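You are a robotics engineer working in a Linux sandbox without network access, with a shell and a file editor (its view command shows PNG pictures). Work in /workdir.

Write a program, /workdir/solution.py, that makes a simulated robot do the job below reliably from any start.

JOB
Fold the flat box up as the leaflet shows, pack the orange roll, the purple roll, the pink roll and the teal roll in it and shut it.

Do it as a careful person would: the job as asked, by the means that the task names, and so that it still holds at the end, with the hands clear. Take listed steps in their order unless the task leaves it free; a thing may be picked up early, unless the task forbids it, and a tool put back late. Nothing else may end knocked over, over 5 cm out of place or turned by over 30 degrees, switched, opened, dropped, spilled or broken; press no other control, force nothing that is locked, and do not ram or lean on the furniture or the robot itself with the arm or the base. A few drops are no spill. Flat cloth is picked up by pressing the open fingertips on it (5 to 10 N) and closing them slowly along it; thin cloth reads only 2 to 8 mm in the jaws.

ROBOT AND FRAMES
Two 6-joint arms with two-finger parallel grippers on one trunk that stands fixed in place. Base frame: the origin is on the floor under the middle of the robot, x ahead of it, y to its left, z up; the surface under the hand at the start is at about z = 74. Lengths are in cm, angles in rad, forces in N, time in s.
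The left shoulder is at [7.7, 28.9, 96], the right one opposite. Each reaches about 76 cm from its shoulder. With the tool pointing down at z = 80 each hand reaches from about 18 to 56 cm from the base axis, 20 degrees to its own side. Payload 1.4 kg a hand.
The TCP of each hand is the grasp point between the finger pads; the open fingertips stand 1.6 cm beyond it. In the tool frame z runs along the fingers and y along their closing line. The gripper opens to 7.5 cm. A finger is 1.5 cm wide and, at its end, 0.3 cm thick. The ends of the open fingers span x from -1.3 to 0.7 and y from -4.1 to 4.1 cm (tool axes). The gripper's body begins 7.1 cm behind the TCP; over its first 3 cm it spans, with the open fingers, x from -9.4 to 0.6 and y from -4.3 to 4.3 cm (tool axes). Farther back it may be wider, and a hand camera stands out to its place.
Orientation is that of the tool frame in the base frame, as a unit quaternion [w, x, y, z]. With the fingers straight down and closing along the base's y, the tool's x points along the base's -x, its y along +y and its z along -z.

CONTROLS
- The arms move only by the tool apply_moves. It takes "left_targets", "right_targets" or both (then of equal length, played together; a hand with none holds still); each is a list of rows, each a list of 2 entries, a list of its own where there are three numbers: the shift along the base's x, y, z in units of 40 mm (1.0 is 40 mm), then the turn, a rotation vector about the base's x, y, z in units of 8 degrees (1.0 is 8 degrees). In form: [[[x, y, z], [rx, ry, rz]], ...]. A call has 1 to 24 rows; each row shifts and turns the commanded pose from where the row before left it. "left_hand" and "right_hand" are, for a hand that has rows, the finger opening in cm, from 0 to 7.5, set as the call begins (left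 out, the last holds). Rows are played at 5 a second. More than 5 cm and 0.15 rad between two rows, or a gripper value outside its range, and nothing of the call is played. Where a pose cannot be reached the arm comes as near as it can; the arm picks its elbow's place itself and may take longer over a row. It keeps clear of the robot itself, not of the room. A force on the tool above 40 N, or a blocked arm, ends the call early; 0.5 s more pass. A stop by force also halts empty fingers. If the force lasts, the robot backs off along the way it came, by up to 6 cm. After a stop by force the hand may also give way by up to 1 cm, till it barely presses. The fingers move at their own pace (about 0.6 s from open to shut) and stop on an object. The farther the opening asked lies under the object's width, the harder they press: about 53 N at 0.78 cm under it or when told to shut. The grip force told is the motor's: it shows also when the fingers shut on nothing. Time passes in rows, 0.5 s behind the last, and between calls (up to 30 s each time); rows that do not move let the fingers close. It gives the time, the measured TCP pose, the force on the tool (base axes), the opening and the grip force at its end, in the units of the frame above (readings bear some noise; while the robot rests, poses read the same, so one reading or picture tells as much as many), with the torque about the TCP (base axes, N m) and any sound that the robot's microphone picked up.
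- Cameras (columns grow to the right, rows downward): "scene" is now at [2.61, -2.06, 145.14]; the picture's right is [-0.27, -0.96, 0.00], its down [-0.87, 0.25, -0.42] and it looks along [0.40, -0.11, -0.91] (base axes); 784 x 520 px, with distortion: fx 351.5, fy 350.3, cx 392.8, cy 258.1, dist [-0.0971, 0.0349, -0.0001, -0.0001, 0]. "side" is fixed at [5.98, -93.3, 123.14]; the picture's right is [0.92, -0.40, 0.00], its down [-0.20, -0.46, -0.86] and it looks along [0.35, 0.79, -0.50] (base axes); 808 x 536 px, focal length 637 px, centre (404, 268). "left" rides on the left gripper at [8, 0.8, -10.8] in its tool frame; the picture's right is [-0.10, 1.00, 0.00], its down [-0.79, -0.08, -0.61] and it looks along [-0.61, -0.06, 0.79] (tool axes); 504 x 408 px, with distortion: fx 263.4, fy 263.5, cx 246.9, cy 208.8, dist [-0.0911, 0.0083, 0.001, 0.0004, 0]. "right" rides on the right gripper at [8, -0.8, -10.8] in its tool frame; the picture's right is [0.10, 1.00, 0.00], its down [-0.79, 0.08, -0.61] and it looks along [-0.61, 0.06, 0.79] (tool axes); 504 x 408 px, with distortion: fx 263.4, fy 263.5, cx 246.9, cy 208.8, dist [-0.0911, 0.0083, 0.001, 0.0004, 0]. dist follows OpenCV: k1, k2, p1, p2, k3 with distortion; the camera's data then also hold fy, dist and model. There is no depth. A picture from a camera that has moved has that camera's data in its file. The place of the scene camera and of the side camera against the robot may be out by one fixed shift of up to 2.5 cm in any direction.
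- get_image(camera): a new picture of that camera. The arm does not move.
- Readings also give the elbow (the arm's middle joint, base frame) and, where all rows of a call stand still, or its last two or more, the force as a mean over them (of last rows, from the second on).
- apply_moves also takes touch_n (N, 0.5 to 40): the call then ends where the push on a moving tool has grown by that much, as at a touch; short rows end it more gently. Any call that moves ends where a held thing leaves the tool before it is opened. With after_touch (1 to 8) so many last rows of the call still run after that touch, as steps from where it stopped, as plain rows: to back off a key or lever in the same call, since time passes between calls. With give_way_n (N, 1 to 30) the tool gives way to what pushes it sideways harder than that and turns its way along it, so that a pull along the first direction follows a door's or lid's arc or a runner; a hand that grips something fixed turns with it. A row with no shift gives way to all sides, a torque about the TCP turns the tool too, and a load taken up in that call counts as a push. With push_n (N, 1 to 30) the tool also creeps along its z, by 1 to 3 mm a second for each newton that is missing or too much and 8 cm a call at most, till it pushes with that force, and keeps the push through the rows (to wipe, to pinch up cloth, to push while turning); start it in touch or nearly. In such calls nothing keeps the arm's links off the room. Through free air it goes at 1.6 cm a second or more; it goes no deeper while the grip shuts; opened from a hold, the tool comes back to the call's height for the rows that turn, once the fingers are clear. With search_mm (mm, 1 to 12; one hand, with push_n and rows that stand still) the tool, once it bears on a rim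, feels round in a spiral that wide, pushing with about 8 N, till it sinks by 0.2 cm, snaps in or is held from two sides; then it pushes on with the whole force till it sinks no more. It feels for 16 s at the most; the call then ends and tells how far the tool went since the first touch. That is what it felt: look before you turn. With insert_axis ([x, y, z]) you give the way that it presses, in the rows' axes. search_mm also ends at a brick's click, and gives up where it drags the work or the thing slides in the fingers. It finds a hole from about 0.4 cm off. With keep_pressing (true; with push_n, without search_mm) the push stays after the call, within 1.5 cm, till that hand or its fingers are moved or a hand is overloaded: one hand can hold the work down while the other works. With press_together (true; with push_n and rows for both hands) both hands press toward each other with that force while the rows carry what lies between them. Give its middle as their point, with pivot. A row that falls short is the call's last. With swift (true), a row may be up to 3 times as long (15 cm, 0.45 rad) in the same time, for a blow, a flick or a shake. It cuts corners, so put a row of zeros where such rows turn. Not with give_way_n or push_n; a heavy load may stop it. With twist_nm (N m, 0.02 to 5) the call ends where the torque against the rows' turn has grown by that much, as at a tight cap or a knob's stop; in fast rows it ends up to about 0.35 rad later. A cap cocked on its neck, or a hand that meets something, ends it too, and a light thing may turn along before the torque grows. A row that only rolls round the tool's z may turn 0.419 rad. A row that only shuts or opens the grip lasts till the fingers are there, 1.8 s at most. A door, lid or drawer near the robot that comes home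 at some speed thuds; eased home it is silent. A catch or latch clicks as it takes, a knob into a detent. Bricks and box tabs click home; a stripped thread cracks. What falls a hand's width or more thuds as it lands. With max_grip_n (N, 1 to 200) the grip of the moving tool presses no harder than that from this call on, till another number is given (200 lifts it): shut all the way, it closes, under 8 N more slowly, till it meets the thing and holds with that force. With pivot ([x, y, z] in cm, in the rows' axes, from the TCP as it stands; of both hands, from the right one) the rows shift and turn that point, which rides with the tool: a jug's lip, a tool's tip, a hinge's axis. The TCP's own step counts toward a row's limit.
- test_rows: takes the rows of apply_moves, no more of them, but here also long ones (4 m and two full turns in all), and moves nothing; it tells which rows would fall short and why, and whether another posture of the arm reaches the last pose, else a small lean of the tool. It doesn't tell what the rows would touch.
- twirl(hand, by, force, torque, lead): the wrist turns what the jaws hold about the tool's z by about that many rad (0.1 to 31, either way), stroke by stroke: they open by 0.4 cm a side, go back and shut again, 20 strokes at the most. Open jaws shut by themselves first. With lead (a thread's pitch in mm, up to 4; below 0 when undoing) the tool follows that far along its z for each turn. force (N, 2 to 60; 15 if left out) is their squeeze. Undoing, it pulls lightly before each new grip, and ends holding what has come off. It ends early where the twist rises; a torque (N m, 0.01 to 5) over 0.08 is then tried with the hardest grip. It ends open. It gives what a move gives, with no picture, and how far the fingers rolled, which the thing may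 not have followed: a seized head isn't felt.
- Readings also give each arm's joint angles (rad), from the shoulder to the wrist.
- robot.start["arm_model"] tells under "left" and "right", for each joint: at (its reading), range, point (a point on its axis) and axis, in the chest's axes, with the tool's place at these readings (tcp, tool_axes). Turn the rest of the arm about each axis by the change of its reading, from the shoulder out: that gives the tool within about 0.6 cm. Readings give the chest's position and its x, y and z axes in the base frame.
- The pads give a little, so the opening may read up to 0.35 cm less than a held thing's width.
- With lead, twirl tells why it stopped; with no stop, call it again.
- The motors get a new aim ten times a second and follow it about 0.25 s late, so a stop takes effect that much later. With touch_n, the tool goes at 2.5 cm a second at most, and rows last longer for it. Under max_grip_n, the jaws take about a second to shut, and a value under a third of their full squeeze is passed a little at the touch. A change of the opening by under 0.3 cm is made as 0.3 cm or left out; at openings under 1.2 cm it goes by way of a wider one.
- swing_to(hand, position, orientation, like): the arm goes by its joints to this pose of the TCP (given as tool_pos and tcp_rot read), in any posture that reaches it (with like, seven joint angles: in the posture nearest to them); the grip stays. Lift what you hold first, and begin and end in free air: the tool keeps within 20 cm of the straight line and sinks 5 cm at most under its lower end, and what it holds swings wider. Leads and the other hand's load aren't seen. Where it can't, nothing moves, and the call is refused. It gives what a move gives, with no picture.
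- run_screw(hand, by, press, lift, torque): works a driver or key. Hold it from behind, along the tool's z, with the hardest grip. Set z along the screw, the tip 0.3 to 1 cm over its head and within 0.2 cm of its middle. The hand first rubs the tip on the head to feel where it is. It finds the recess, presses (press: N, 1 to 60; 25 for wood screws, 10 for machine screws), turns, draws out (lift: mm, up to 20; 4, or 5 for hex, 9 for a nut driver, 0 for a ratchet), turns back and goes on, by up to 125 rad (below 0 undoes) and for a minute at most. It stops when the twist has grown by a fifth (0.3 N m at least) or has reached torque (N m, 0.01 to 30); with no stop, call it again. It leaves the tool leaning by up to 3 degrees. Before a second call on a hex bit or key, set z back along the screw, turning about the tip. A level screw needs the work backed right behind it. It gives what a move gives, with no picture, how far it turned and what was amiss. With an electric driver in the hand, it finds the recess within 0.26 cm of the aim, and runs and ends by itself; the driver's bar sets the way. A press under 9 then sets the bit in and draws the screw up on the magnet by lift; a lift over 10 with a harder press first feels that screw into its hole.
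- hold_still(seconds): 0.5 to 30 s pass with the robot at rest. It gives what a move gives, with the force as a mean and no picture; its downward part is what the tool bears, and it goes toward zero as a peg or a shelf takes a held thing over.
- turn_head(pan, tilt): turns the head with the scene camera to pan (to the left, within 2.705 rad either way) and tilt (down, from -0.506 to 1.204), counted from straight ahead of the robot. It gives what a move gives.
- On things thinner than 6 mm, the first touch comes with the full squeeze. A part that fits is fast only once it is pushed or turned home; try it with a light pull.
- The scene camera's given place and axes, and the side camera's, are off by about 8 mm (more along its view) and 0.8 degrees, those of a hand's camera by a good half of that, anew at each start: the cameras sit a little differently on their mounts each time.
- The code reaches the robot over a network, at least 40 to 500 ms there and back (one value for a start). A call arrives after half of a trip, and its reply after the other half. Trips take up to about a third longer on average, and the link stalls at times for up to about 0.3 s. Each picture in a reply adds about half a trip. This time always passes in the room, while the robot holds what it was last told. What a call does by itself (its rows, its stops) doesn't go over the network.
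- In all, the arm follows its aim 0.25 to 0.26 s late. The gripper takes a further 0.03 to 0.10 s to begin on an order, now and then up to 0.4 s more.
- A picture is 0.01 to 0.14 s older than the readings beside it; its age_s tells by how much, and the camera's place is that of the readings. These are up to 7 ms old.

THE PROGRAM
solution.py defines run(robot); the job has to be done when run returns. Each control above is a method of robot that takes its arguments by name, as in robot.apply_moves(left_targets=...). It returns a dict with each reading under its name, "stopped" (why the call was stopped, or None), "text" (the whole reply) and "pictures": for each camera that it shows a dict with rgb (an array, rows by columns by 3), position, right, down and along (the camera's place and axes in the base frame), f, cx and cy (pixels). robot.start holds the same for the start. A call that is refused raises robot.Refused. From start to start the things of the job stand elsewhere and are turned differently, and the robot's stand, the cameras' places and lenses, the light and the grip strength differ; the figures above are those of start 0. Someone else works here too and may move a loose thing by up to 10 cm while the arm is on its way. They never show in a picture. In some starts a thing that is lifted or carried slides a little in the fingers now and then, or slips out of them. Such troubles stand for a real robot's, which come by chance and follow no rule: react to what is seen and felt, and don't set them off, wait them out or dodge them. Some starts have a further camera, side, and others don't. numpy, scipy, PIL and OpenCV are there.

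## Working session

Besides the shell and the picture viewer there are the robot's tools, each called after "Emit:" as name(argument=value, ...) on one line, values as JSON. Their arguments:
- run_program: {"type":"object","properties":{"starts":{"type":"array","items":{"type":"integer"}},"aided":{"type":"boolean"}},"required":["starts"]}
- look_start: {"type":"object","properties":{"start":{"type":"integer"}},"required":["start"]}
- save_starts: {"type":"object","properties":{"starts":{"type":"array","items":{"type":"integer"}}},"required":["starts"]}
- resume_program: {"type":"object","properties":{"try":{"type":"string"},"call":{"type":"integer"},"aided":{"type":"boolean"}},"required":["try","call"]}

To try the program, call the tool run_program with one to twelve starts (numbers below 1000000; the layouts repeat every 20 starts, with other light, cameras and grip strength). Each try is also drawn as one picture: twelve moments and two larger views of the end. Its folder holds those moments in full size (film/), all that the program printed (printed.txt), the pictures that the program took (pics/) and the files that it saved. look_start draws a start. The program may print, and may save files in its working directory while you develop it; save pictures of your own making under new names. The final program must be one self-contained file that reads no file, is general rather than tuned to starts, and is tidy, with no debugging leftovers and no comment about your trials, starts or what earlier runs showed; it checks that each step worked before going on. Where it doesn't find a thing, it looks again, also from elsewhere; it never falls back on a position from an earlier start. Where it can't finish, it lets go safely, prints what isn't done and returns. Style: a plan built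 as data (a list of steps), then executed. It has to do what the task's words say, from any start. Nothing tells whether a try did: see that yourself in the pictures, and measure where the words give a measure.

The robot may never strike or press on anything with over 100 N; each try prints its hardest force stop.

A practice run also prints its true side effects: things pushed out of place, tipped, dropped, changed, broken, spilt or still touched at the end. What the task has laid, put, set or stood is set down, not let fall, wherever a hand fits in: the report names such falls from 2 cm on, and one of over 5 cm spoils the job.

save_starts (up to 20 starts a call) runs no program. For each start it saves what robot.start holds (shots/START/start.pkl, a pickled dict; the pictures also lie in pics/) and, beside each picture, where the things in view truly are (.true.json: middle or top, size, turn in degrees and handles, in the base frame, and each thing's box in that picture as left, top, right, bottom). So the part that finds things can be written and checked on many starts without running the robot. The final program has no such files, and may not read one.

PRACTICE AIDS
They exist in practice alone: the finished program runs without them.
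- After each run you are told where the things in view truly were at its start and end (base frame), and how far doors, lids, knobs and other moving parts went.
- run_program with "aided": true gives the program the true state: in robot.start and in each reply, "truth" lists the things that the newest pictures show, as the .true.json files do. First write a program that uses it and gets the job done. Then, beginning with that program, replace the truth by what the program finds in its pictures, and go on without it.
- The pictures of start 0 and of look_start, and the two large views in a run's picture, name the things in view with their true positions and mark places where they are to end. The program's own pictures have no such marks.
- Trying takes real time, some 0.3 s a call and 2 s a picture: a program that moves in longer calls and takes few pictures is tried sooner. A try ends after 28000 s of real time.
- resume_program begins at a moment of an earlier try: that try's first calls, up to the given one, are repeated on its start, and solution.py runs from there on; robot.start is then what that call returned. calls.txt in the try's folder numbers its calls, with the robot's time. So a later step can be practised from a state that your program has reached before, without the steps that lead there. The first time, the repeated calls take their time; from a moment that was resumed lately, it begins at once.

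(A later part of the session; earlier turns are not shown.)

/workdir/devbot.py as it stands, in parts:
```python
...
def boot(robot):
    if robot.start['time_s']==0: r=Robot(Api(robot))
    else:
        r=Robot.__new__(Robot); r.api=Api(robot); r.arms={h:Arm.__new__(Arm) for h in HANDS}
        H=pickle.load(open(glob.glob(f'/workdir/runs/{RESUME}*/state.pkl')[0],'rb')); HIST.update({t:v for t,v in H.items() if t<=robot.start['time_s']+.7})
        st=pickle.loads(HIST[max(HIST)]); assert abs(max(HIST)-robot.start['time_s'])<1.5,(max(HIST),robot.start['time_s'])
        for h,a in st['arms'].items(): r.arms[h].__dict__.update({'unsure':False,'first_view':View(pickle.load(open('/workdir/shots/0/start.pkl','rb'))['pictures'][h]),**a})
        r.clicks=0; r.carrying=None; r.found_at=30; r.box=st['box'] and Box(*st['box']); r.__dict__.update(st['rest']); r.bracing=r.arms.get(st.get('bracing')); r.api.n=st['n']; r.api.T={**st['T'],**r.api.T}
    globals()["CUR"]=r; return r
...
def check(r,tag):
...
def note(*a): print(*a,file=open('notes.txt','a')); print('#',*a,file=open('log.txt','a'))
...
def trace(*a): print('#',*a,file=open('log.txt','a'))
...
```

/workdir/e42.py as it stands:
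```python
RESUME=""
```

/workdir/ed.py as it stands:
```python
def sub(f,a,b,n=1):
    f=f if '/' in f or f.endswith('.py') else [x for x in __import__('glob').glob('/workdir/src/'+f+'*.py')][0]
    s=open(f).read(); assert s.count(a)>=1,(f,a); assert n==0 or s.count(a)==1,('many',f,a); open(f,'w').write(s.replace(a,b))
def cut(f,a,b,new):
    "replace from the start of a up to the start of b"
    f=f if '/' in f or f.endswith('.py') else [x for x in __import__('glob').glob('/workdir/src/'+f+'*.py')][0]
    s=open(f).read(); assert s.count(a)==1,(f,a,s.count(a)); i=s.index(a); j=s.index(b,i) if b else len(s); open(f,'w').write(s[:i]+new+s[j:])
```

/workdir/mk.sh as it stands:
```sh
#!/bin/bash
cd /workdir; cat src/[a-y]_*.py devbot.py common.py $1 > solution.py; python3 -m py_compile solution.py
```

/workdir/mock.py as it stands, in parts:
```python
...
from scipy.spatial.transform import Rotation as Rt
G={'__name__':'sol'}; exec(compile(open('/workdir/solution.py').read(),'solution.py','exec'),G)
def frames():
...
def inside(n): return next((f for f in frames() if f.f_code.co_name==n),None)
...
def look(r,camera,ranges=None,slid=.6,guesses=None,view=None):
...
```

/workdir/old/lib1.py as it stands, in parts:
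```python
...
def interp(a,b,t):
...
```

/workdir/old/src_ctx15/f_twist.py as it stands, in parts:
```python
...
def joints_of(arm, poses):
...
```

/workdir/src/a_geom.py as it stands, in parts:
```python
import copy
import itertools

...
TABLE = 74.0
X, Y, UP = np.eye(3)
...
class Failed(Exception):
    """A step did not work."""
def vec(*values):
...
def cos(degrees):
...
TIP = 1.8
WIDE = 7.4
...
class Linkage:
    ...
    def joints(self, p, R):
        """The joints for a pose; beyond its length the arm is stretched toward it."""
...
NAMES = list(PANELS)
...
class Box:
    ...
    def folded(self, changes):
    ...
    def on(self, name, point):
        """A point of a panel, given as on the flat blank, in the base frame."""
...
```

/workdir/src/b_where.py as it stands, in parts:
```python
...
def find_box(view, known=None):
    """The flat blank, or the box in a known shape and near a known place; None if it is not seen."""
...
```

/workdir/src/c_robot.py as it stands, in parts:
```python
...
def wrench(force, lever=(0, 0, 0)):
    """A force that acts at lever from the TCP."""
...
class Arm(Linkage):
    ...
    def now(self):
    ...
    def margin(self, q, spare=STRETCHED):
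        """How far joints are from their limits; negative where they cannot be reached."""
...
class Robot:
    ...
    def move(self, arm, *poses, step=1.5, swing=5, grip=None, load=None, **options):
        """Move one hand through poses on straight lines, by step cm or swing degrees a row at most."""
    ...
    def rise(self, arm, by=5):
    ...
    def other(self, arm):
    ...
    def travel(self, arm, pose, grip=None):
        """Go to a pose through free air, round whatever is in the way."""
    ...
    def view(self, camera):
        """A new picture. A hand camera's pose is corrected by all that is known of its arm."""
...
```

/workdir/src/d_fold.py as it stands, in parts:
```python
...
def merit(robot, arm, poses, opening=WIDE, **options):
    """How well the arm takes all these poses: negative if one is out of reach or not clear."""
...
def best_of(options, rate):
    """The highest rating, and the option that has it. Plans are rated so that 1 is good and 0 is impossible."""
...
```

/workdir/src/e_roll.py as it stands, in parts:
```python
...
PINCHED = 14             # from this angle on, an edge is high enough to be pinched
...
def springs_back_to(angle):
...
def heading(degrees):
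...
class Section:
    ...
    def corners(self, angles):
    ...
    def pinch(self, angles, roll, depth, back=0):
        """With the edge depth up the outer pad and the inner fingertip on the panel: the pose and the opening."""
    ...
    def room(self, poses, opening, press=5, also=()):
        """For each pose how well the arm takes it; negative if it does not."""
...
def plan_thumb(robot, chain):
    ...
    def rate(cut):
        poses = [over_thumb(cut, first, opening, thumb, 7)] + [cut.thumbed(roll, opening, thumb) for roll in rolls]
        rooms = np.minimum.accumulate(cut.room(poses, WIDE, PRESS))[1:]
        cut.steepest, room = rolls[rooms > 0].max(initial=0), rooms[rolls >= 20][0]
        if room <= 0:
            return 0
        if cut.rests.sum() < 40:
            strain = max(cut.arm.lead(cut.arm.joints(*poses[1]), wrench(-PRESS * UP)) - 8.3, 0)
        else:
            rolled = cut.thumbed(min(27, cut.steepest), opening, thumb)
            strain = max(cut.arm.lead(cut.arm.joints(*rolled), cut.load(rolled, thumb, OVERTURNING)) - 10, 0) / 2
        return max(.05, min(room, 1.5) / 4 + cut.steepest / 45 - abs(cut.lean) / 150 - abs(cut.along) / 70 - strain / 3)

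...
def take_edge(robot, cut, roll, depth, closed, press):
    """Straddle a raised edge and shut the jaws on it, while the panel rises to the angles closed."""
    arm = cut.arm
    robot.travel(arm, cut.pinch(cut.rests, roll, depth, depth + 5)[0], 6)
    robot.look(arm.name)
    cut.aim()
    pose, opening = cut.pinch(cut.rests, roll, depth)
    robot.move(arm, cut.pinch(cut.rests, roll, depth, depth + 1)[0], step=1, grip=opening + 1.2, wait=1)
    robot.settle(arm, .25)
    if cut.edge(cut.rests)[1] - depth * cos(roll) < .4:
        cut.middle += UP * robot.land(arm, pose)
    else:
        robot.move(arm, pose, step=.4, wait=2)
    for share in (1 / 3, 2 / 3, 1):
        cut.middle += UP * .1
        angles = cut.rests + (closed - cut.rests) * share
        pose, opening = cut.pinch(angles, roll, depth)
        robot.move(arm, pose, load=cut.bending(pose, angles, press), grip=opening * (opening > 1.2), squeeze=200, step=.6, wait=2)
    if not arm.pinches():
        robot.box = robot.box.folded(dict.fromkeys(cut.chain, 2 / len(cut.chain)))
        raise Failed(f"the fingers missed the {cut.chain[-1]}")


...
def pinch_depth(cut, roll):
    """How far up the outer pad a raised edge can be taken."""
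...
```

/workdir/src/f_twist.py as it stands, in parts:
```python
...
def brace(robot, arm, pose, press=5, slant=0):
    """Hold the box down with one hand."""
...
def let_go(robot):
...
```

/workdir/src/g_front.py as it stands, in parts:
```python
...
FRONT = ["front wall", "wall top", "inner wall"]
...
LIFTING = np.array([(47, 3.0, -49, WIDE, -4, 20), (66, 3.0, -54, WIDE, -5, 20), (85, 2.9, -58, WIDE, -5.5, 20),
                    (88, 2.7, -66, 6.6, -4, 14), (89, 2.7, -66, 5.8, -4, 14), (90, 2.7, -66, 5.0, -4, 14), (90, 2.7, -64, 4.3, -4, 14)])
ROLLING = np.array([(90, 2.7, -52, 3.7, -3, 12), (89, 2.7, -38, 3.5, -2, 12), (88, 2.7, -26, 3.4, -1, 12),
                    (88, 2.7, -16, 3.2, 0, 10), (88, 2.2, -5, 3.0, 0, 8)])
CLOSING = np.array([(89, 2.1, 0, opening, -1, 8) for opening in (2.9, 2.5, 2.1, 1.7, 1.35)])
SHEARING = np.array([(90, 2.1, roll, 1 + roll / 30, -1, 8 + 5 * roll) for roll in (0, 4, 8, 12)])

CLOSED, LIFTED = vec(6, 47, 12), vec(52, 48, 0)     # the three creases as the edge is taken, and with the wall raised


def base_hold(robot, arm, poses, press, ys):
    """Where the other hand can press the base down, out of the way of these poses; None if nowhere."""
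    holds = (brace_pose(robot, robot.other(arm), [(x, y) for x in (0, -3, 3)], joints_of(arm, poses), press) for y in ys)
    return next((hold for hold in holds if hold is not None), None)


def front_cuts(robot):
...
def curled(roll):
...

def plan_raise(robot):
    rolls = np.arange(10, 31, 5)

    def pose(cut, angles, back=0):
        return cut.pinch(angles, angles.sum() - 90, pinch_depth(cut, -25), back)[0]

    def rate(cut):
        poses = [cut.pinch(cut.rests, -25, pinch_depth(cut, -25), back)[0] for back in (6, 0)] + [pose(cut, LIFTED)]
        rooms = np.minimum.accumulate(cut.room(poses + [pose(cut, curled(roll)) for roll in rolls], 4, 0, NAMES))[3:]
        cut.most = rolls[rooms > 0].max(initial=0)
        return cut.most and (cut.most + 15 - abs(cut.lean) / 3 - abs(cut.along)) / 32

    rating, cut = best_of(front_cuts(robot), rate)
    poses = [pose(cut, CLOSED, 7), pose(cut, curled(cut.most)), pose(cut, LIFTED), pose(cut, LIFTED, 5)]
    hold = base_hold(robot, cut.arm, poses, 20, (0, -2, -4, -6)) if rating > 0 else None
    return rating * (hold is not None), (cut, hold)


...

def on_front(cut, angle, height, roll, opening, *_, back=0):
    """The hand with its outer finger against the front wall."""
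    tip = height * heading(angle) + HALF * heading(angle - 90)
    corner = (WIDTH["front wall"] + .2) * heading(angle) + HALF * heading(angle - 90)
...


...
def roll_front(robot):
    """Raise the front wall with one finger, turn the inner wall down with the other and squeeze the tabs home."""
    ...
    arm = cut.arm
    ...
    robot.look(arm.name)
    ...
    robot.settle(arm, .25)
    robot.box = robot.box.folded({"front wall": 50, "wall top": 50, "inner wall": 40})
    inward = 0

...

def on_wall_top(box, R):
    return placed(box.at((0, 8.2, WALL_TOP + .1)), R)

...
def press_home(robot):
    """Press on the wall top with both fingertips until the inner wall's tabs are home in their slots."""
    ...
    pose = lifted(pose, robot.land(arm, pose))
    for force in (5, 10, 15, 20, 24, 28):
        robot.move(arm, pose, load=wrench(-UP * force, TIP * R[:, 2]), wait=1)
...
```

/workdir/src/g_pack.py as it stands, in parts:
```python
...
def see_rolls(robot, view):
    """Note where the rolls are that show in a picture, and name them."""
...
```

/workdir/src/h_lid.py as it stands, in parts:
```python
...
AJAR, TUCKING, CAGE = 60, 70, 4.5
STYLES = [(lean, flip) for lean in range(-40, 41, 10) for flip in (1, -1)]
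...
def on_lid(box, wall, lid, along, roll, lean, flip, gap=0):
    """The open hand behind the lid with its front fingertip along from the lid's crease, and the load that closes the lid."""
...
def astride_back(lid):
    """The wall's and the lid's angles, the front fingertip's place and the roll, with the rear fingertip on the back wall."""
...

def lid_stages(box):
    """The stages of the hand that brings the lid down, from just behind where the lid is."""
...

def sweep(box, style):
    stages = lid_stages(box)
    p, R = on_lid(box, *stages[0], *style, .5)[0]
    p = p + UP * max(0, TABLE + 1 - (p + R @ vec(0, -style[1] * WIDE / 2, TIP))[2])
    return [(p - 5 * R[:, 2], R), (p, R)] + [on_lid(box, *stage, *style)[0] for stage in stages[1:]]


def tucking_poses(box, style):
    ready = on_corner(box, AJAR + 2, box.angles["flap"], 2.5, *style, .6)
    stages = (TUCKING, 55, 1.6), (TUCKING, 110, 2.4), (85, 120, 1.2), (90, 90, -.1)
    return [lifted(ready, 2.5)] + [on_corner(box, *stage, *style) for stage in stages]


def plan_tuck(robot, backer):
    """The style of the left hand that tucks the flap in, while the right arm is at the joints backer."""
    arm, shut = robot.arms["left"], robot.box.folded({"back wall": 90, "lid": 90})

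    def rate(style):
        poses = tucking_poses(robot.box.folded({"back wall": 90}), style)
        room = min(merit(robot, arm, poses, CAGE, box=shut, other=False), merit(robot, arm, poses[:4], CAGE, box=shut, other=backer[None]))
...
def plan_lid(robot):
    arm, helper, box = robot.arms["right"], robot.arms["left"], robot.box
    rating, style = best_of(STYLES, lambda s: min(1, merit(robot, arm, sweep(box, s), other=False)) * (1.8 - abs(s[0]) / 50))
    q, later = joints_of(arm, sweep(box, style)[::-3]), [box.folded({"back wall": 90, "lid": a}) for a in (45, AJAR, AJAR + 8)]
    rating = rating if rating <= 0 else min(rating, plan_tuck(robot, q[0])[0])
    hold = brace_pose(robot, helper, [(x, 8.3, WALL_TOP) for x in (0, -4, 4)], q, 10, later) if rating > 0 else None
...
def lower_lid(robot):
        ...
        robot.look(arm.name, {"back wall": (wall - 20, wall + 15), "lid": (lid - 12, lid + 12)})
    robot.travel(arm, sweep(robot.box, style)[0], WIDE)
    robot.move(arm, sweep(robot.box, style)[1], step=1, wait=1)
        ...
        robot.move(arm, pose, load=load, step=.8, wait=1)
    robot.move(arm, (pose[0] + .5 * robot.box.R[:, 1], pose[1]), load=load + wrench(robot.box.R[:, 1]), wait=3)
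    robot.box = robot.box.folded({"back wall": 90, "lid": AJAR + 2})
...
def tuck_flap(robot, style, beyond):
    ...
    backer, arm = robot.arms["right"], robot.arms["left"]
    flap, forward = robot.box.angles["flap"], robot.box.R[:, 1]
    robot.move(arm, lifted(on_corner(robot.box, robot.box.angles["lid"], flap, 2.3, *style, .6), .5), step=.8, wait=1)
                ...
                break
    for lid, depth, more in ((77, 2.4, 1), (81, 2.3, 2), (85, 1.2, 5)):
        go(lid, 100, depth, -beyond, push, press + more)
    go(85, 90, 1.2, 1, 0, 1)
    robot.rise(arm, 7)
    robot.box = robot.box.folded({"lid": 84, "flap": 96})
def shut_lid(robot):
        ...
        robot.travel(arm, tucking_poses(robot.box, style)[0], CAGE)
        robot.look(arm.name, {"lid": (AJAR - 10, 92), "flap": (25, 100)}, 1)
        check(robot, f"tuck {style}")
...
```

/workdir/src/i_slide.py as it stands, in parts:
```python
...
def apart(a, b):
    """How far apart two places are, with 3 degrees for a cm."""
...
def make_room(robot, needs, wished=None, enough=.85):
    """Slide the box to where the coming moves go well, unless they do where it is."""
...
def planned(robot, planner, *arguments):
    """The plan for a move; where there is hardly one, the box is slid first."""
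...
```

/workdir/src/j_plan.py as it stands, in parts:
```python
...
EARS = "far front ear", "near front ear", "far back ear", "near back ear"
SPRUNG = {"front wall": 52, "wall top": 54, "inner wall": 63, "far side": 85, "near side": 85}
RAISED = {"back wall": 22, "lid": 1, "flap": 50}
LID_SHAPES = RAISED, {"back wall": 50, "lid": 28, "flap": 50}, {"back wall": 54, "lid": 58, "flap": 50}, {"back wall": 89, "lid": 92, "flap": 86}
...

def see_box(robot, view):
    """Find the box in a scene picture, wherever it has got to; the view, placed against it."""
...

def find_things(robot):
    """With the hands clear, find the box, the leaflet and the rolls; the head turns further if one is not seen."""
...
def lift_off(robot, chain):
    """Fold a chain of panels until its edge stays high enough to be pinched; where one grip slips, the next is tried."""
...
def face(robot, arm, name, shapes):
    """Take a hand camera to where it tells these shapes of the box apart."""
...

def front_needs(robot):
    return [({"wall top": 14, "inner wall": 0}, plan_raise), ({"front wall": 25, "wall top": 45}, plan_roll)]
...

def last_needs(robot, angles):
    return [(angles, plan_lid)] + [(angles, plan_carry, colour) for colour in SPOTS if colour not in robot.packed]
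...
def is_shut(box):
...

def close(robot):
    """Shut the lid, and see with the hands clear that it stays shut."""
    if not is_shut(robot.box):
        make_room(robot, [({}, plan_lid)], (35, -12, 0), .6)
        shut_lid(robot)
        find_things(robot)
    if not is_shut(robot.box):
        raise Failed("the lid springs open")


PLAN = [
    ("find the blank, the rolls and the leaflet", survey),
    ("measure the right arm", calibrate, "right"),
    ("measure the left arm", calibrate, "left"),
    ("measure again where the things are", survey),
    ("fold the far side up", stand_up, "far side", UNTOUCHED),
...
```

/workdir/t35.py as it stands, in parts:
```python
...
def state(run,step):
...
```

```bash
cd /workdir && cat > /tmp/p.py <<'E'
import sys; sys.path.insert(0,'/workdir')
from ed import *
cut('g_front','CLOSING = np.array','def base_hold','''CLOSING = np.array([(89, height, 0, opening, -1, 8) for height, opening in ((2, 2.9), (1.7, 2.5), (1.5, 2.1), (1.5, 1.7), (1.5, 1.35))])
SHEARING = np.array([(90, 1.5, roll, 1 + roll / 30, -1, 8 + 5 * roll) for roll in (0, 4, 8, 12)])

CLOSED, LIFTED = vec(6, 47, 12), vec(52, 48, 0)     # the three creases as the edge is taken, and with the wall raised


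def front_shape(*angles):
    return dict(zip(FRONT, angles))


''')
cut('g_front','def plan_raise','def on_front','''def front_grip(cut):
    """The roll with which the inner wall's edge is taken, how deep, and the creases' angles once it is held."""
    roll = np.clip(cut.rests.sum() - 90, -25, 15)
    closed = CLOSED if cut.rests[0] < 10 else cut.rests + vec(0, 90 + roll - cut.rests.sum(), 0)
    return closed.sum() - 90, pinch_depth(cut, closed.sum() - 90), closed


def plan_raise(robot):
    rolls, cuts = np.arange(10, 31, 5), front_cuts(robot)
    first, depth, closed = front_grip(cuts[0])

    def pose(cut, angles, back=0):
        return cut.pinch(angles, angles.sum() - 90, depth, back)[0]

    def rate(cut):
        poses = [cut.pinch(cut.rests, first, depth, back)[0] for back in (6, 0)] + [pose(cut, LIFTED)]
        rooms = np.minimum.accumulate(cut.room(poses + [pose(cut, curled(roll)) for roll in rolls], 4, 0, NAMES))[3:]
        cut.most = rolls[rooms > 0].max(initial=0)
        return cut.most and (cut.most + 15 - abs(cut.lean) / 3 - abs(cut.along)) / 32

    rating, cut = best_of(cuts, rate)
    poses = [pose(cut, closed, 7), pose(cut, curled(cut.most)), pose(cut, LIFTED), pose(cut, LIFTED, 5)]
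    hold = base_hold(robot, cut.arm, poses, 20, (0, -2, -4, -6)) if rating > 0 else None
    return rating * (hold is not None), (cut, hold)


def raise_front(robot):
    """Pinch the inner wall's lifted edge, crease the wall top by it, and then the front wall."""
    cut, hold = planned(robot, plan_raise)
    arm, over, (first, depth, closed) = cut.arm, curled(cut.most), front_grip(cut)
    note("raise", arm.name, cut.along, cut.lean, cut.flip, cut.most, round(depth, 1))
    brace(robot, robot.other(arm), hold, 20, .15 * robot.box.R[:, 1])
    take_edge(robot, cut, first, depth, closed, 2)
    robot.box = robot.box.folded(front_shape(*closed))

    def bend(angles, force, twist):
        """How much higher than planned the hand stays."""
        goal = cut.pinch(angles, angles.sum() - 90, depth)[0]
        if arm.margin(arm.joints(*goal)) <= 0:
            return 0
        trace(angles.round(), np.round(force, 1))
        robot.move(arm, goal, step=.5, swing=5, load=cut.load(goal, cut.corners(angles)[1], force, twist), wait=2)
        return arm.now[0][2] - goal[0][2]

    push, high = 4, 0
    for angles in *np.linspace(closed, over, 6), over, over:
        high = bend(angles, (-4, -push), 20)
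        push = np.clip(push + np.clip(max(6 - arm.felt[2], 3 * high), -1, 2), 3, 14)
    depth += np.clip(-high - .3, 0, 1)      # the front wall lay on the table, so a low hand holds the card that much deeper
    eased = vec(12, 60, 3)
    bend(eased, (0, 3), 5)
    for angles in np.linspace(eased, LIFTED, 4)[1:]:
        bend(angles, 4.8 * heading(angles[0] + 90), 0)
    rests = springs_back_to(np.maximum(over, LIFTED))
    bend(rests, (0, 0), 0)
    robot.move(arm, grip=4, wait=3)
    robot.move(arm, cut.pinch(rests, rests.sum() - 90, depth, 5)[0], step=1.2)
    robot.box = robot.box.folded(front_shape(*rests))


''')
cut('g_front','''    robot.box = robot.box.folded({"front wall": 50, "wall top": 50''','def on_wall_top','''    robot.box = robot.box.folded(front_shape(50, 50, 40))
    inward, push = 0, 0

    def go(stage, **options):
        """Go to a stage, with the inward and the downward push; how far outward and upward of it the hand stays."""
        trace(stage, round(inward, 1), round(push, 1))
        goal = on_front(cut, *stage)
        load = cut.load(goal, (0, 0), (stage[4] - 1.5 * inward, 6.7 * cos(stage[0]) - push), stage[5] + 5 * inward)
        with contextlib.suppress(Stopped):
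            robot.move(arm, goal, step=.5, swing=4, load=load, **{"grip": stage[3], "squeeze": 200, "wait": 1, **options})
        error = arm.now[0] - goal[0] + TIP * (arm.now[1] - goal[1])[:, 2]
        return error @ cut.out, error[2]

    for stage in LIFTING:
        for _ in range(4):
            out, up = go(stage)
            push = np.clip(push + np.clip(2 * up, -2.5, 2.5), -8, 0)
            if stage[0] > 80 and out > .35:
                inward = min(inward + min(out, 1), 2)
            elif up > -.6:
                break
        if stage[0] > 80 and max(out, -up) > 1.5:
            raise Failed("the front wall does not rise")
    push = 0
    for stage in ROLLING:
        for _ in range(9 if stage[1] < 2.5 else 2):
            up = go(stage)[1]
            if up < .3:
                break
            push = min(push + min(3 * up, 2.5), 22)
    if up > .6:
        raise Failed("the inner wall does not go down")
    push, inward = push / 2 * (up > -1), 0
    for stage in CLOSING:
        for _ in range(3):
            up = go(stage)[1]
            push = np.clip(push + np.clip(2 * up, -2, 2), -2, 15 if stage[3] > 2.2 else 4)
            if up < .4:
                break
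    push = min(push, 2)
    for squeeze in (22, 35, 48):
        go(SHEARING[0], grip=0, squeeze=squeeze, wait=5)
        if arm.opening < 1.15:
            break
    if arm.opening < .6:
        raise Failed("the fingers missed the inner wall")
    push = 4
    for stage in SHEARING:
        go(stage, grip=0, squeeze=22, wait=2)
    robot.move(arm, grip=3, load=arm.load * [1, 1, 1, 0, 0, 0], wait=3)
    robot.move(arm, wait=2)
    robot.rise(arm, 6)
    robot.box = robot.box.folded(LOCKED)


''')
sub('g_front','''CLOSED, LIFTED = vec''','''LOCKED = dict.fromkeys(FRONT + ["far side", "near side", "far front ear", "near front ear"], 89)
CLOSED, LIFTED = vec''')
cut('g_front','    for force in (5, 10, 15, 20, 24, 28):',None,'''    with contextlib.suppress(Stopped):
        for force in (5, 10, 15, 20, 24, 28):
            robot.move(arm, pose, load=wrench(-UP * force, TIP * R[:, 2]), wait=1)
            if arm.felt[2] > 26 and robot.clicks >= 2 or np.linalg.norm(arm.told[0] - pose[0]) > 7.8:
                break
    robot.move(arm, wait=4)
    robot.rise(arm)
''')
sub('a_geom','import copy\n','import contextlib\nimport copy\n')
cut('j_plan','SPRUNG = {','RAISED = {','''FRONT_SHAPES = LOCKED, *(front_shape(*angles) for angles in ((52, 57, 40), (52, 35, 4), (28, 40, 5), (3, 25, 8)))
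''')
cut('j_plan','def see_box','def find_things','''def front_bend(box):
    return box.angles["wall top"] + box.angles["inner wall"]


def see_box(robot, view):
    """Find the box in a scene picture, wherever it has got to and whatever has sprung back; the view, placed against it."""
    known = robot.box
    changes = known and (LID_SHAPES if known.angles["back wall"] > 10 else FRONT_SHAPES if front_bend(known) > 30 else None)
    shapes = [known.folded(change) for change in changes] if changes else [known]
    guesses = [box for box in [find_box(view, shape) for shape in shapes] + shapes if box]
    if not guesses:
        raise Failed("the box cannot be seen")
    return robot.look("scene", slid=1.5, guesses=guesses, view=view)


''')
cut('j_plan','def front_needs','def last_needs','''def measure_front(robot):
    """Measure how a front wall stands that has sprung back. The wall top is too narrow to tell its two creases apart."""
    robot.box = robot.box.folded({"wall top": 45, "inner wall": front_bend(robot.box) - 45})
    face(robot, robot.arms["left"], "inner wall", [robot.box.folded({"inner wall": angle}) for angle in (-10, 25)])
    robot.look("left", {"front wall": (0, 62), "inner wall": (-40, 75)}, 1.5)
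    bend = front_bend(robot.box)
    robot.box = robot.box.folded({"wall top": min(bend - 4, 57), "inner wall": max(4, bend - 57)})
    check(robot, "front")


def lift_front(robot):
    """Crease the front wall and the wall top so far that the inner wall can be rolled in."""
    let_go(robot)
    if front_bend(robot.box) > 30:
        measure_front(robot)
    elif front_bend(robot.box) < PINCHED and robot.box.angles["front wall"] < 12:
        make_room(robot, [({}, plan_thumb, FRONT[1:])], (38.5, -15, -10))
        lift_off(robot, FRONT[1:])
    if robot.box.angles["front wall"] < 12 or front_bend(robot.box) < 50:
        make_room(robot, [({}, plan_raise), (front_shape(25, 45, 0), plan_roll)], (37, -14, -15), .7)
        raise_front(robot)


def lock_front(robot):
    """Roll the inner wall in and press it home. Its tabs click as they go in, and without them the front wall springs back."""
    if robot.box.angles["front wall"] < 80:
        if robot.box.angles["front wall"] > 40:
            lift_front(robot)
        make_room(robot, [({}, plan_roll)], (37, -14, -15), .5)
        robot.clicks = 0
        roll_front(robot)
        find_things(robot)
        check(robot, "rolled")
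    for _ in range(3):
        if robot.box.angles["front wall"] < 80:
            raise Failed("the tabs do not go into their slots")
        press_home(robot)
        if robot.clicks >= 2:
            return
        find_things(robot)
        check(robot, "pressed")


''')
cut('j_plan','def close(robot)','PLAN = [','''def close(robot):
    """Shut the lid, and see with the hands clear that it stays shut."""
    if not is_shut(robot.box):
        make_room(robot, [({}, plan_lid)], (35, -12, 0), .6)
        if robot.box.angles["lid"] > 20:
            face(robot, robot.arms["left"], "lid", [robot.box])
            robot.look("left", {"back wall": (40, 70), "lid": (20, 70), "flap": (15, 65)}, 1.5)
            check(robot, "sprung")
        shut_lid(robot)
        find_things(robot)
    if not is_shut(robot.box) or see_rolls(robot, robot.view("scene")):
        raise Failed("the lid springs open")


''')
# lid
cut('h_lid','def lid_stages','def tucking_poses','''def sweep(box, style):
    """The poses and loads of the hand that stands the back wall up and brings the lid down, from clear of the lid on."""
    wall, lid, forward = box.angles["back wall"], box.angles["lid"], box.R[:, 1]
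    if lid > 40:        # a lid that has been down gives way too easily, so the rear finger has to push the wall
        (p, R), _ = on_lid(box, *astride_back(45), *style)
        path = [((p - back * forward, R), wrench(max(5 - 2 * back, 0) * forward)) for back in (7, 4, 2, 1, 0)]
    else:
        first = min(lid, 10)
        stages = [(a, first, np.interp(a + first, (15, 45), (15.2, 14)), 35) for a in np.linspace(min(wall, 60) - 5, 88, 7)]
        stages += [(90, a, np.interp(a, (12, 50), (14, 5.5)), 33) for a in np.linspace(first + 6, 52, 8)]
        stages = [stage for stage in stages if stage[0] + stage[1] > wall + lid - 20]
        (p, R), _ = on_lid(box, *stages[0], *style, .5)
        p = p + UP * max(0, TABLE + 1 - (p + R @ vec(0, -style[1] * WIDE / 2, TIP))[2])
        path = [((p, R), np.zeros(6))] + [on_lid(box, *stage, *style) for stage in stages[1:]]
    p, R = path[0][0]
    return [((p - 5 * R[:, 2], R), np.zeros(6))] + path + [on_lid(box, *astride_back(AJAR), *style)]


''')
cut('h_lid','    rating, style = best_of(STYLES, lambda s','    rating = rating if','''
    def poses(style):
        return [pose for pose, _ in sweep(box, style)]

    rating, style = best_of(STYLES, lambda s: min(1, merit(robot, arm, poses(s), other=False)) * (1.8 - abs(s[0]) / 50))
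    q, later = joints_of(arm, poses(style)[::-3]), [box.folded({"back wall": 90, "lid": a}) for a in (45, AJAR, AJAR + 8)]
''')
cut('h_lid','    robot.travel(arm, sweep(robot.box, style)[0], WIDE)','    robot.move(arm, (pose[0] + .5','''    path = sweep(robot.box, style)
    robot.travel(arm, path[0][0], WIDE)
    for pose, load in path[1:]:
        robot.move(arm, pose, load=load, step=.8, wait=1)
''')
sub('h_lid','''flap, forward = robot.box.angles["flap"], robot.box.R[:, 1]''','''flap, forward = min(robot.box.angles["flap"], 55), robot.box.R[:, 1]''')
sub('h_lid','''(85, 1.2, 5)):
        go(lid, 100, depth, -beyond, push, press + more)
    go(85, 90, 1.2, 1, 0, 1)
''','''(85, 1.2, 4)):
        go(lid, 100, depth, -beyond, push, press + more)
    go(88, 90, -.1, 0, 0, 6)
    go(88, 90, -.1, 0, 0, 1)
''')
sub('h_lid','"flap": (25, 100)}, 1)','"flap": (40, 90)}, 1)')
E
python3 /tmp/p.py; ./mk.sh e42.py; grep -n "lid_stages\|SPRUNG\|front_needs" src/*.py; cat mock.py | head -50; sed -n 60,75p src/f_twist.py
```

```text
"""Dry run without physics or pictures. usage: mock.py start [call]"""
import sys,pickle,json,glob,os,copy,types,numpy as np,cv2
from scipy.spatial.transform import Rotation as Rt
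G={'__name__':'sol'}; exec(compile(open('/workdir/solution.py').read(),'solution.py','exec'),G)
def frames():
    f=sys._getframe()
    while f: yield f; f=f.f_back
def inside(n): return next((f for f in frames() if f.f_code.co_name==n),None)
LEAF={0:(60.5,-21,-6),1:(64.5,-30.5,14),2:(60,-29.5,14),3:(67.5,-12,10),4:(59,-20,0),5:(52.5,-15,14),6:(58.5,-25.5,2),7:(55,-24.5,-2),8:(60,-30,4),9:(64,-18,8)}
class Refused(Exception): pass
class Mock:
    Refused=Refused
    def __init__(s,i):
        s.start=st=pickle.load(open(f'/workdir/shots/{i}/start.pkl','rb')); s.T=T={}
        for f in glob.glob(f'/workdir/shots/{i}/pics/*.true.json'):
            for t in json.load(open(f))['things']: T[t['name']]=t
        st['truth']=[]; s.o={k:copy.deepcopy(v) for k,v in st.items() if k not in('pictures','truth','arm_model')}; s.o['text']=''
        s.rolls={n[:-5]:np.array(t['centre'][:2]) for n,t in T.items() if n.endswith(' roll')}
    def reply(s):
        r=G.get('CUR'); f=inside('land'); s.o['heard']='click, click' if inside('press_home') else None
        for h,a in r.arms.items():
            p,R=a.pose(a.aim); s.o[h+'_tool_pos']=list(p); s.o[h+'_tcp_rot']=list(np.roll(Rt.from_matrix(R).as_quat(),1)); s.o[h+"_force"]=[0,0,8 if f and f.f_locals.get('height',1)<.1 else 0]; s.o[h+'_torque']=[0,0,0]
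        s.o['time_s']+=1; s.o['stopped']=None; return dict(s.o)
    def apply_moves(s,**k):
        for h in('left','right'):
            if h+'_hand' in k: assert h+'_targets' in k; s.o[h+'_opening']=k[h+'_hand'] or (5.2 if inside('carry') and not inside('slide') else .2)
            f=inside('fold')
            if f and h+'_targets' in k and 'opening' in f.f_locals and not inside('lift_thumb'): s.o[h+'_opening']=f.f_locals['opening']-f.f_locals['squash']; s.o[h+'_finger_force']=5
            assert len(k.get(h+'_targets',[]))<=24 and np.isfinite(np.array(k.get(h+'_targets',[0]))).all()
        f=inside('set_down')
        if f and inside('carry'): s.rolls[inside('carry').f_locals['colour']]=(f.f_locals['pose'][0]+f.f_locals['pose'][1]@G['ON_ROLL'])[:2]
        return s.reply()
    def swing_to(s,**k): return s.reply()
    hold_still=turn_head=swing_to
i=int(sys.argv[1]); m=Mock(i); tb=m.T['flat box']; rng=np.random.default_rng(int(os.environ.get('SEED',0)))
def look(r,camera,ranges=None,slid=.6,guesses=None,view=None):
    r.box=r.box or G['Box']((*tb['centre'][:2],(tb['yaw']+360)%360-180))
    if inside('stand_up') and ranges and inside('stand_up').f_locals['name'].endswith('side'): r.box=r.box.folded({n:min(r.box.angles[n],82) for n in ranges})
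    if camera!='scene' and not inside('calibrate'): r.box=G['Box'](r.box.place+rng.normal(0,1,3)*[.1,.1,.4]*(5 if inside('slide') else 1),r.box.angles)
G['Robot'].look=look; G['Robot'].view=lambda r,c:None; G['find_box']=lambda v,k:True; G['find_roll']=lambda v,c,*a:None if a else m.rolls[c]
TR=np.mean(list(m.rolls.values()),0); L=LEAF.get(i,(TR[0]+20,TR[1]-33,5)); G['find_leaflet']=lambda v:(np.array([*L[:2],74.]),-G['turn'](G['UP'],L[2])@G['X'])
os.makedirs(f'/tmp/mock{i}',exist_ok=True); os.chdir(f'/tmp/mock{i}'); G['MOCK']=True; [os.remove(f) for f in glob.glob('*.txt')]
if len(sys.argv)>2:
    H=pickle.load(open(glob.glob(f'/workdir/runs/{G["RESUME"]}*/state.pkl')[0],'rb')); t=[t for t,v in H.items() if pickle.loads(v)['n']==int(sys.argv[2])][0]
    m.start['time_s']=m.o['time_s']=t
G['run'](m)

def let_go(robot):
    arm, robot.bracing = robot.bracing, None
    if arm:
        robot.move(arm, wait=4)
        robot.rise(arm)


def ear_grips(name):
    """Ways to pinch an ear near its end (point, way, flip), each with the angle at which the inner finger meets the side."""
    side, end = np.sign(PANELS[name][1])
    out, depth = 4.05 if end > 0 else 3.65, 1.75
    for slant in (0, -12, 12, -25, -35):
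        way = vec(-side * cos(slant), end * sin(slant), 0)
        for flip in (1, -1):
            edge_slant = slant + 45 * (np.cross(UP * flip, way)[1] * end > 0)
```

```bash
cd /workdir && cat > /tmp/p.py <<'E'
import sys; sys.path.insert(0,'/workdir')
from ed import *
cut('j_plan','''    for _ in range(3):
        if robot.box.angles["front wall"] < 80:''','def last_needs','''    for _ in range(3):
        if robot.box.angles["front wall"] > 80:
            press_home(robot)
            find_things(robot)
            check(robot, "pressed")
        if robot.clicks >= 2:
            break
    if robot.box.angles["front wall"] < 80:
        raise Failed("the tabs do not go into their slots")


''')
sub('j_plan',''' or see_rolls(robot, robot.view("scene")):''',':')
sub('e_roll','''        robot.box = robot.box.folded(dict.fromkeys(cut.chain, 2 / len(cut.chain)))
''','''        if cut.rests.sum() < 40:
            robot.box = robot.box.folded(dict.fromkeys(cut.chain, 2 / len(cut.chain)))
''')
sub('/workdir/devbot.py',"""H=pickle.load(open(glob.glob(f'/workdir/runs/{RESUME}*/state.pkl')[0],'rb'));""","""H=min((pickle.load(open(f,'rb')) for f in glob.glob(f'/workdir/runs/{RESUME}*/state.pkl')),key=lambda H:min(abs(t-robot.start['time_s']) for t in H));""")
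sub('/workdir/mock.py',"s.o[h+'_opening']=k[h+'_hand'] or (5.2 if inside('carry') and not inside('slide') else .2)","s.o[h+'_opening']=k[h+'_hand'] or (5.2 if inside('carry') and not inside('slide') else .9 if inside('roll_front') and not inside('brace') else .2)")
E
python3 /tmp/p.py; ./mk.sh e42.py; export OMP_NUM_THREADS=1 OPENBLAS_NUM_THREADS=1; (time python3 mock.py 8) 2>&1 | tail -8 & (python3 mock.py 15 | tail) ; wait; grep -E "vantage|raise|roll |FAILED|Error|shut" /tmp/mock8/notes.txt /tmp/mock15/notes.txt | cut -d/ -f3- | sed 's/notes.txt://' | tr '\n' ';'
```

```text
all done

real	2m12.456s
user	2m7.635s
sys	0m3.245s
all done
mock8/vantage 0.7;mock8/vantage 0.8;mock8/vantage 0.8;mock8/vantage 0.8;mock8/vantage 0.6;mock8/vantage 0.6;mock8/room ['plan_raise', 'plan_roll'] 0 0.65 [ 36. -24. -35.];mock8/raise left -1.5 -30 1 25 1.7;mock8/== 11 roll the inner wall in and lock its tabs call 423;mock8/roll left 0 -30 1;mock8/vantage 0.5;mock8/vantage 0.7;mock8/vantage 0.6;mock8/== 15 pack the orange roll call 671;mock8/== 16 pack the purple roll call 685;mock8/== 17 pack the pink roll call 696;mock8/== 18 pack the teal roll call 709;mock8/== 20 shut the lid call 723;mock8/shut (-20, 1);mock15/vantage 0.8;mock15/vantage 0.8;mock15/vantage 0.8;mock15/vantage 0.8;mock15/vantage 0.6;mock15/vantage 0.6;mock15/room ['plan_raise', 'plan_roll'] 0.53 1 [ 36. -20. -25.];mock15/raise left 1.5 -30 1 30 1.7;mock15/== 11 roll the inner wall in and lock its tabs call 437;mock15/roll left 0 -20 1;mock15/vantage 0.5;mock15/vantage 0.7;mock15/vantage 0.6;mock15/== 15 pack the orange roll call 675;mock15/== 16 pack the purple roll call 689;mock15/== 17 pack the pink roll call 700;mock15/== 18 pack the teal roll call 713;mock15/== 20 shut the lid call 727;mock15/shut (-10, 1);
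```

```bash
cd /workdir && ls && wc -l solution.py src/*.py && cat mk.sh && cat e42.py | head -80
```

```text
__pycache__
c.sh
cam.py
cc.sh
common.py
devbot.py
dg.sh
dv.py
dw.py
e17.py
e18.py
e19.py
e20.py
e21.py
e22.py
e23.py
e24.py
e25.py
e26.py
e27.py
e28.py
e29.py
e30.py
e31.py
e32.py
e33.py
e33t.py
e34.py
e35.py
e36.py
e37.py
e38.py
e39.py
e40.py
e41.py
e42.py
e43.py
e44.py
e45.py
e46.py
e47.py
e48.py
ed.py
f.sh
flatfit.py
l.sh
lk.py
mk.sh
mock.py
mont.py
old
p.sh
p1.py
pics
runs
shots
show.sh
solution.py
src
start0
t11.py
t12.py
t13.py
t14.py
t15.py
t16.py
t17.py
t18.py
t19.py
t20.py
t21.py
t22.py
t23.py
t24.py
t25.py
t26.py
t27.py
t28.py
t29.py
t30.py
t31.py
t32.py
t33.py
t34.py
t35.py
t36.py
v
  2580 solution.py
   287 src/a_geom.py
   241 src/b_vision.py
    78 src/b_where.py
   381 src/c_robot.py
    43 src/d_fold.py
   329 src/e_roll.py
   135 src/f_twist.py
   217 src/g_front.py
   104 src/g_pack.py
   226 src/h_lid.py
   136 src/i_slide.py
   291 src/j_plan.py
  5048 total
#!/bin/bash
cd /workdir; cat src/[a-y]_*.py devbot.py common.py $1 > solution.py; python3 -m py_compile solution.py
RESUME=""
```

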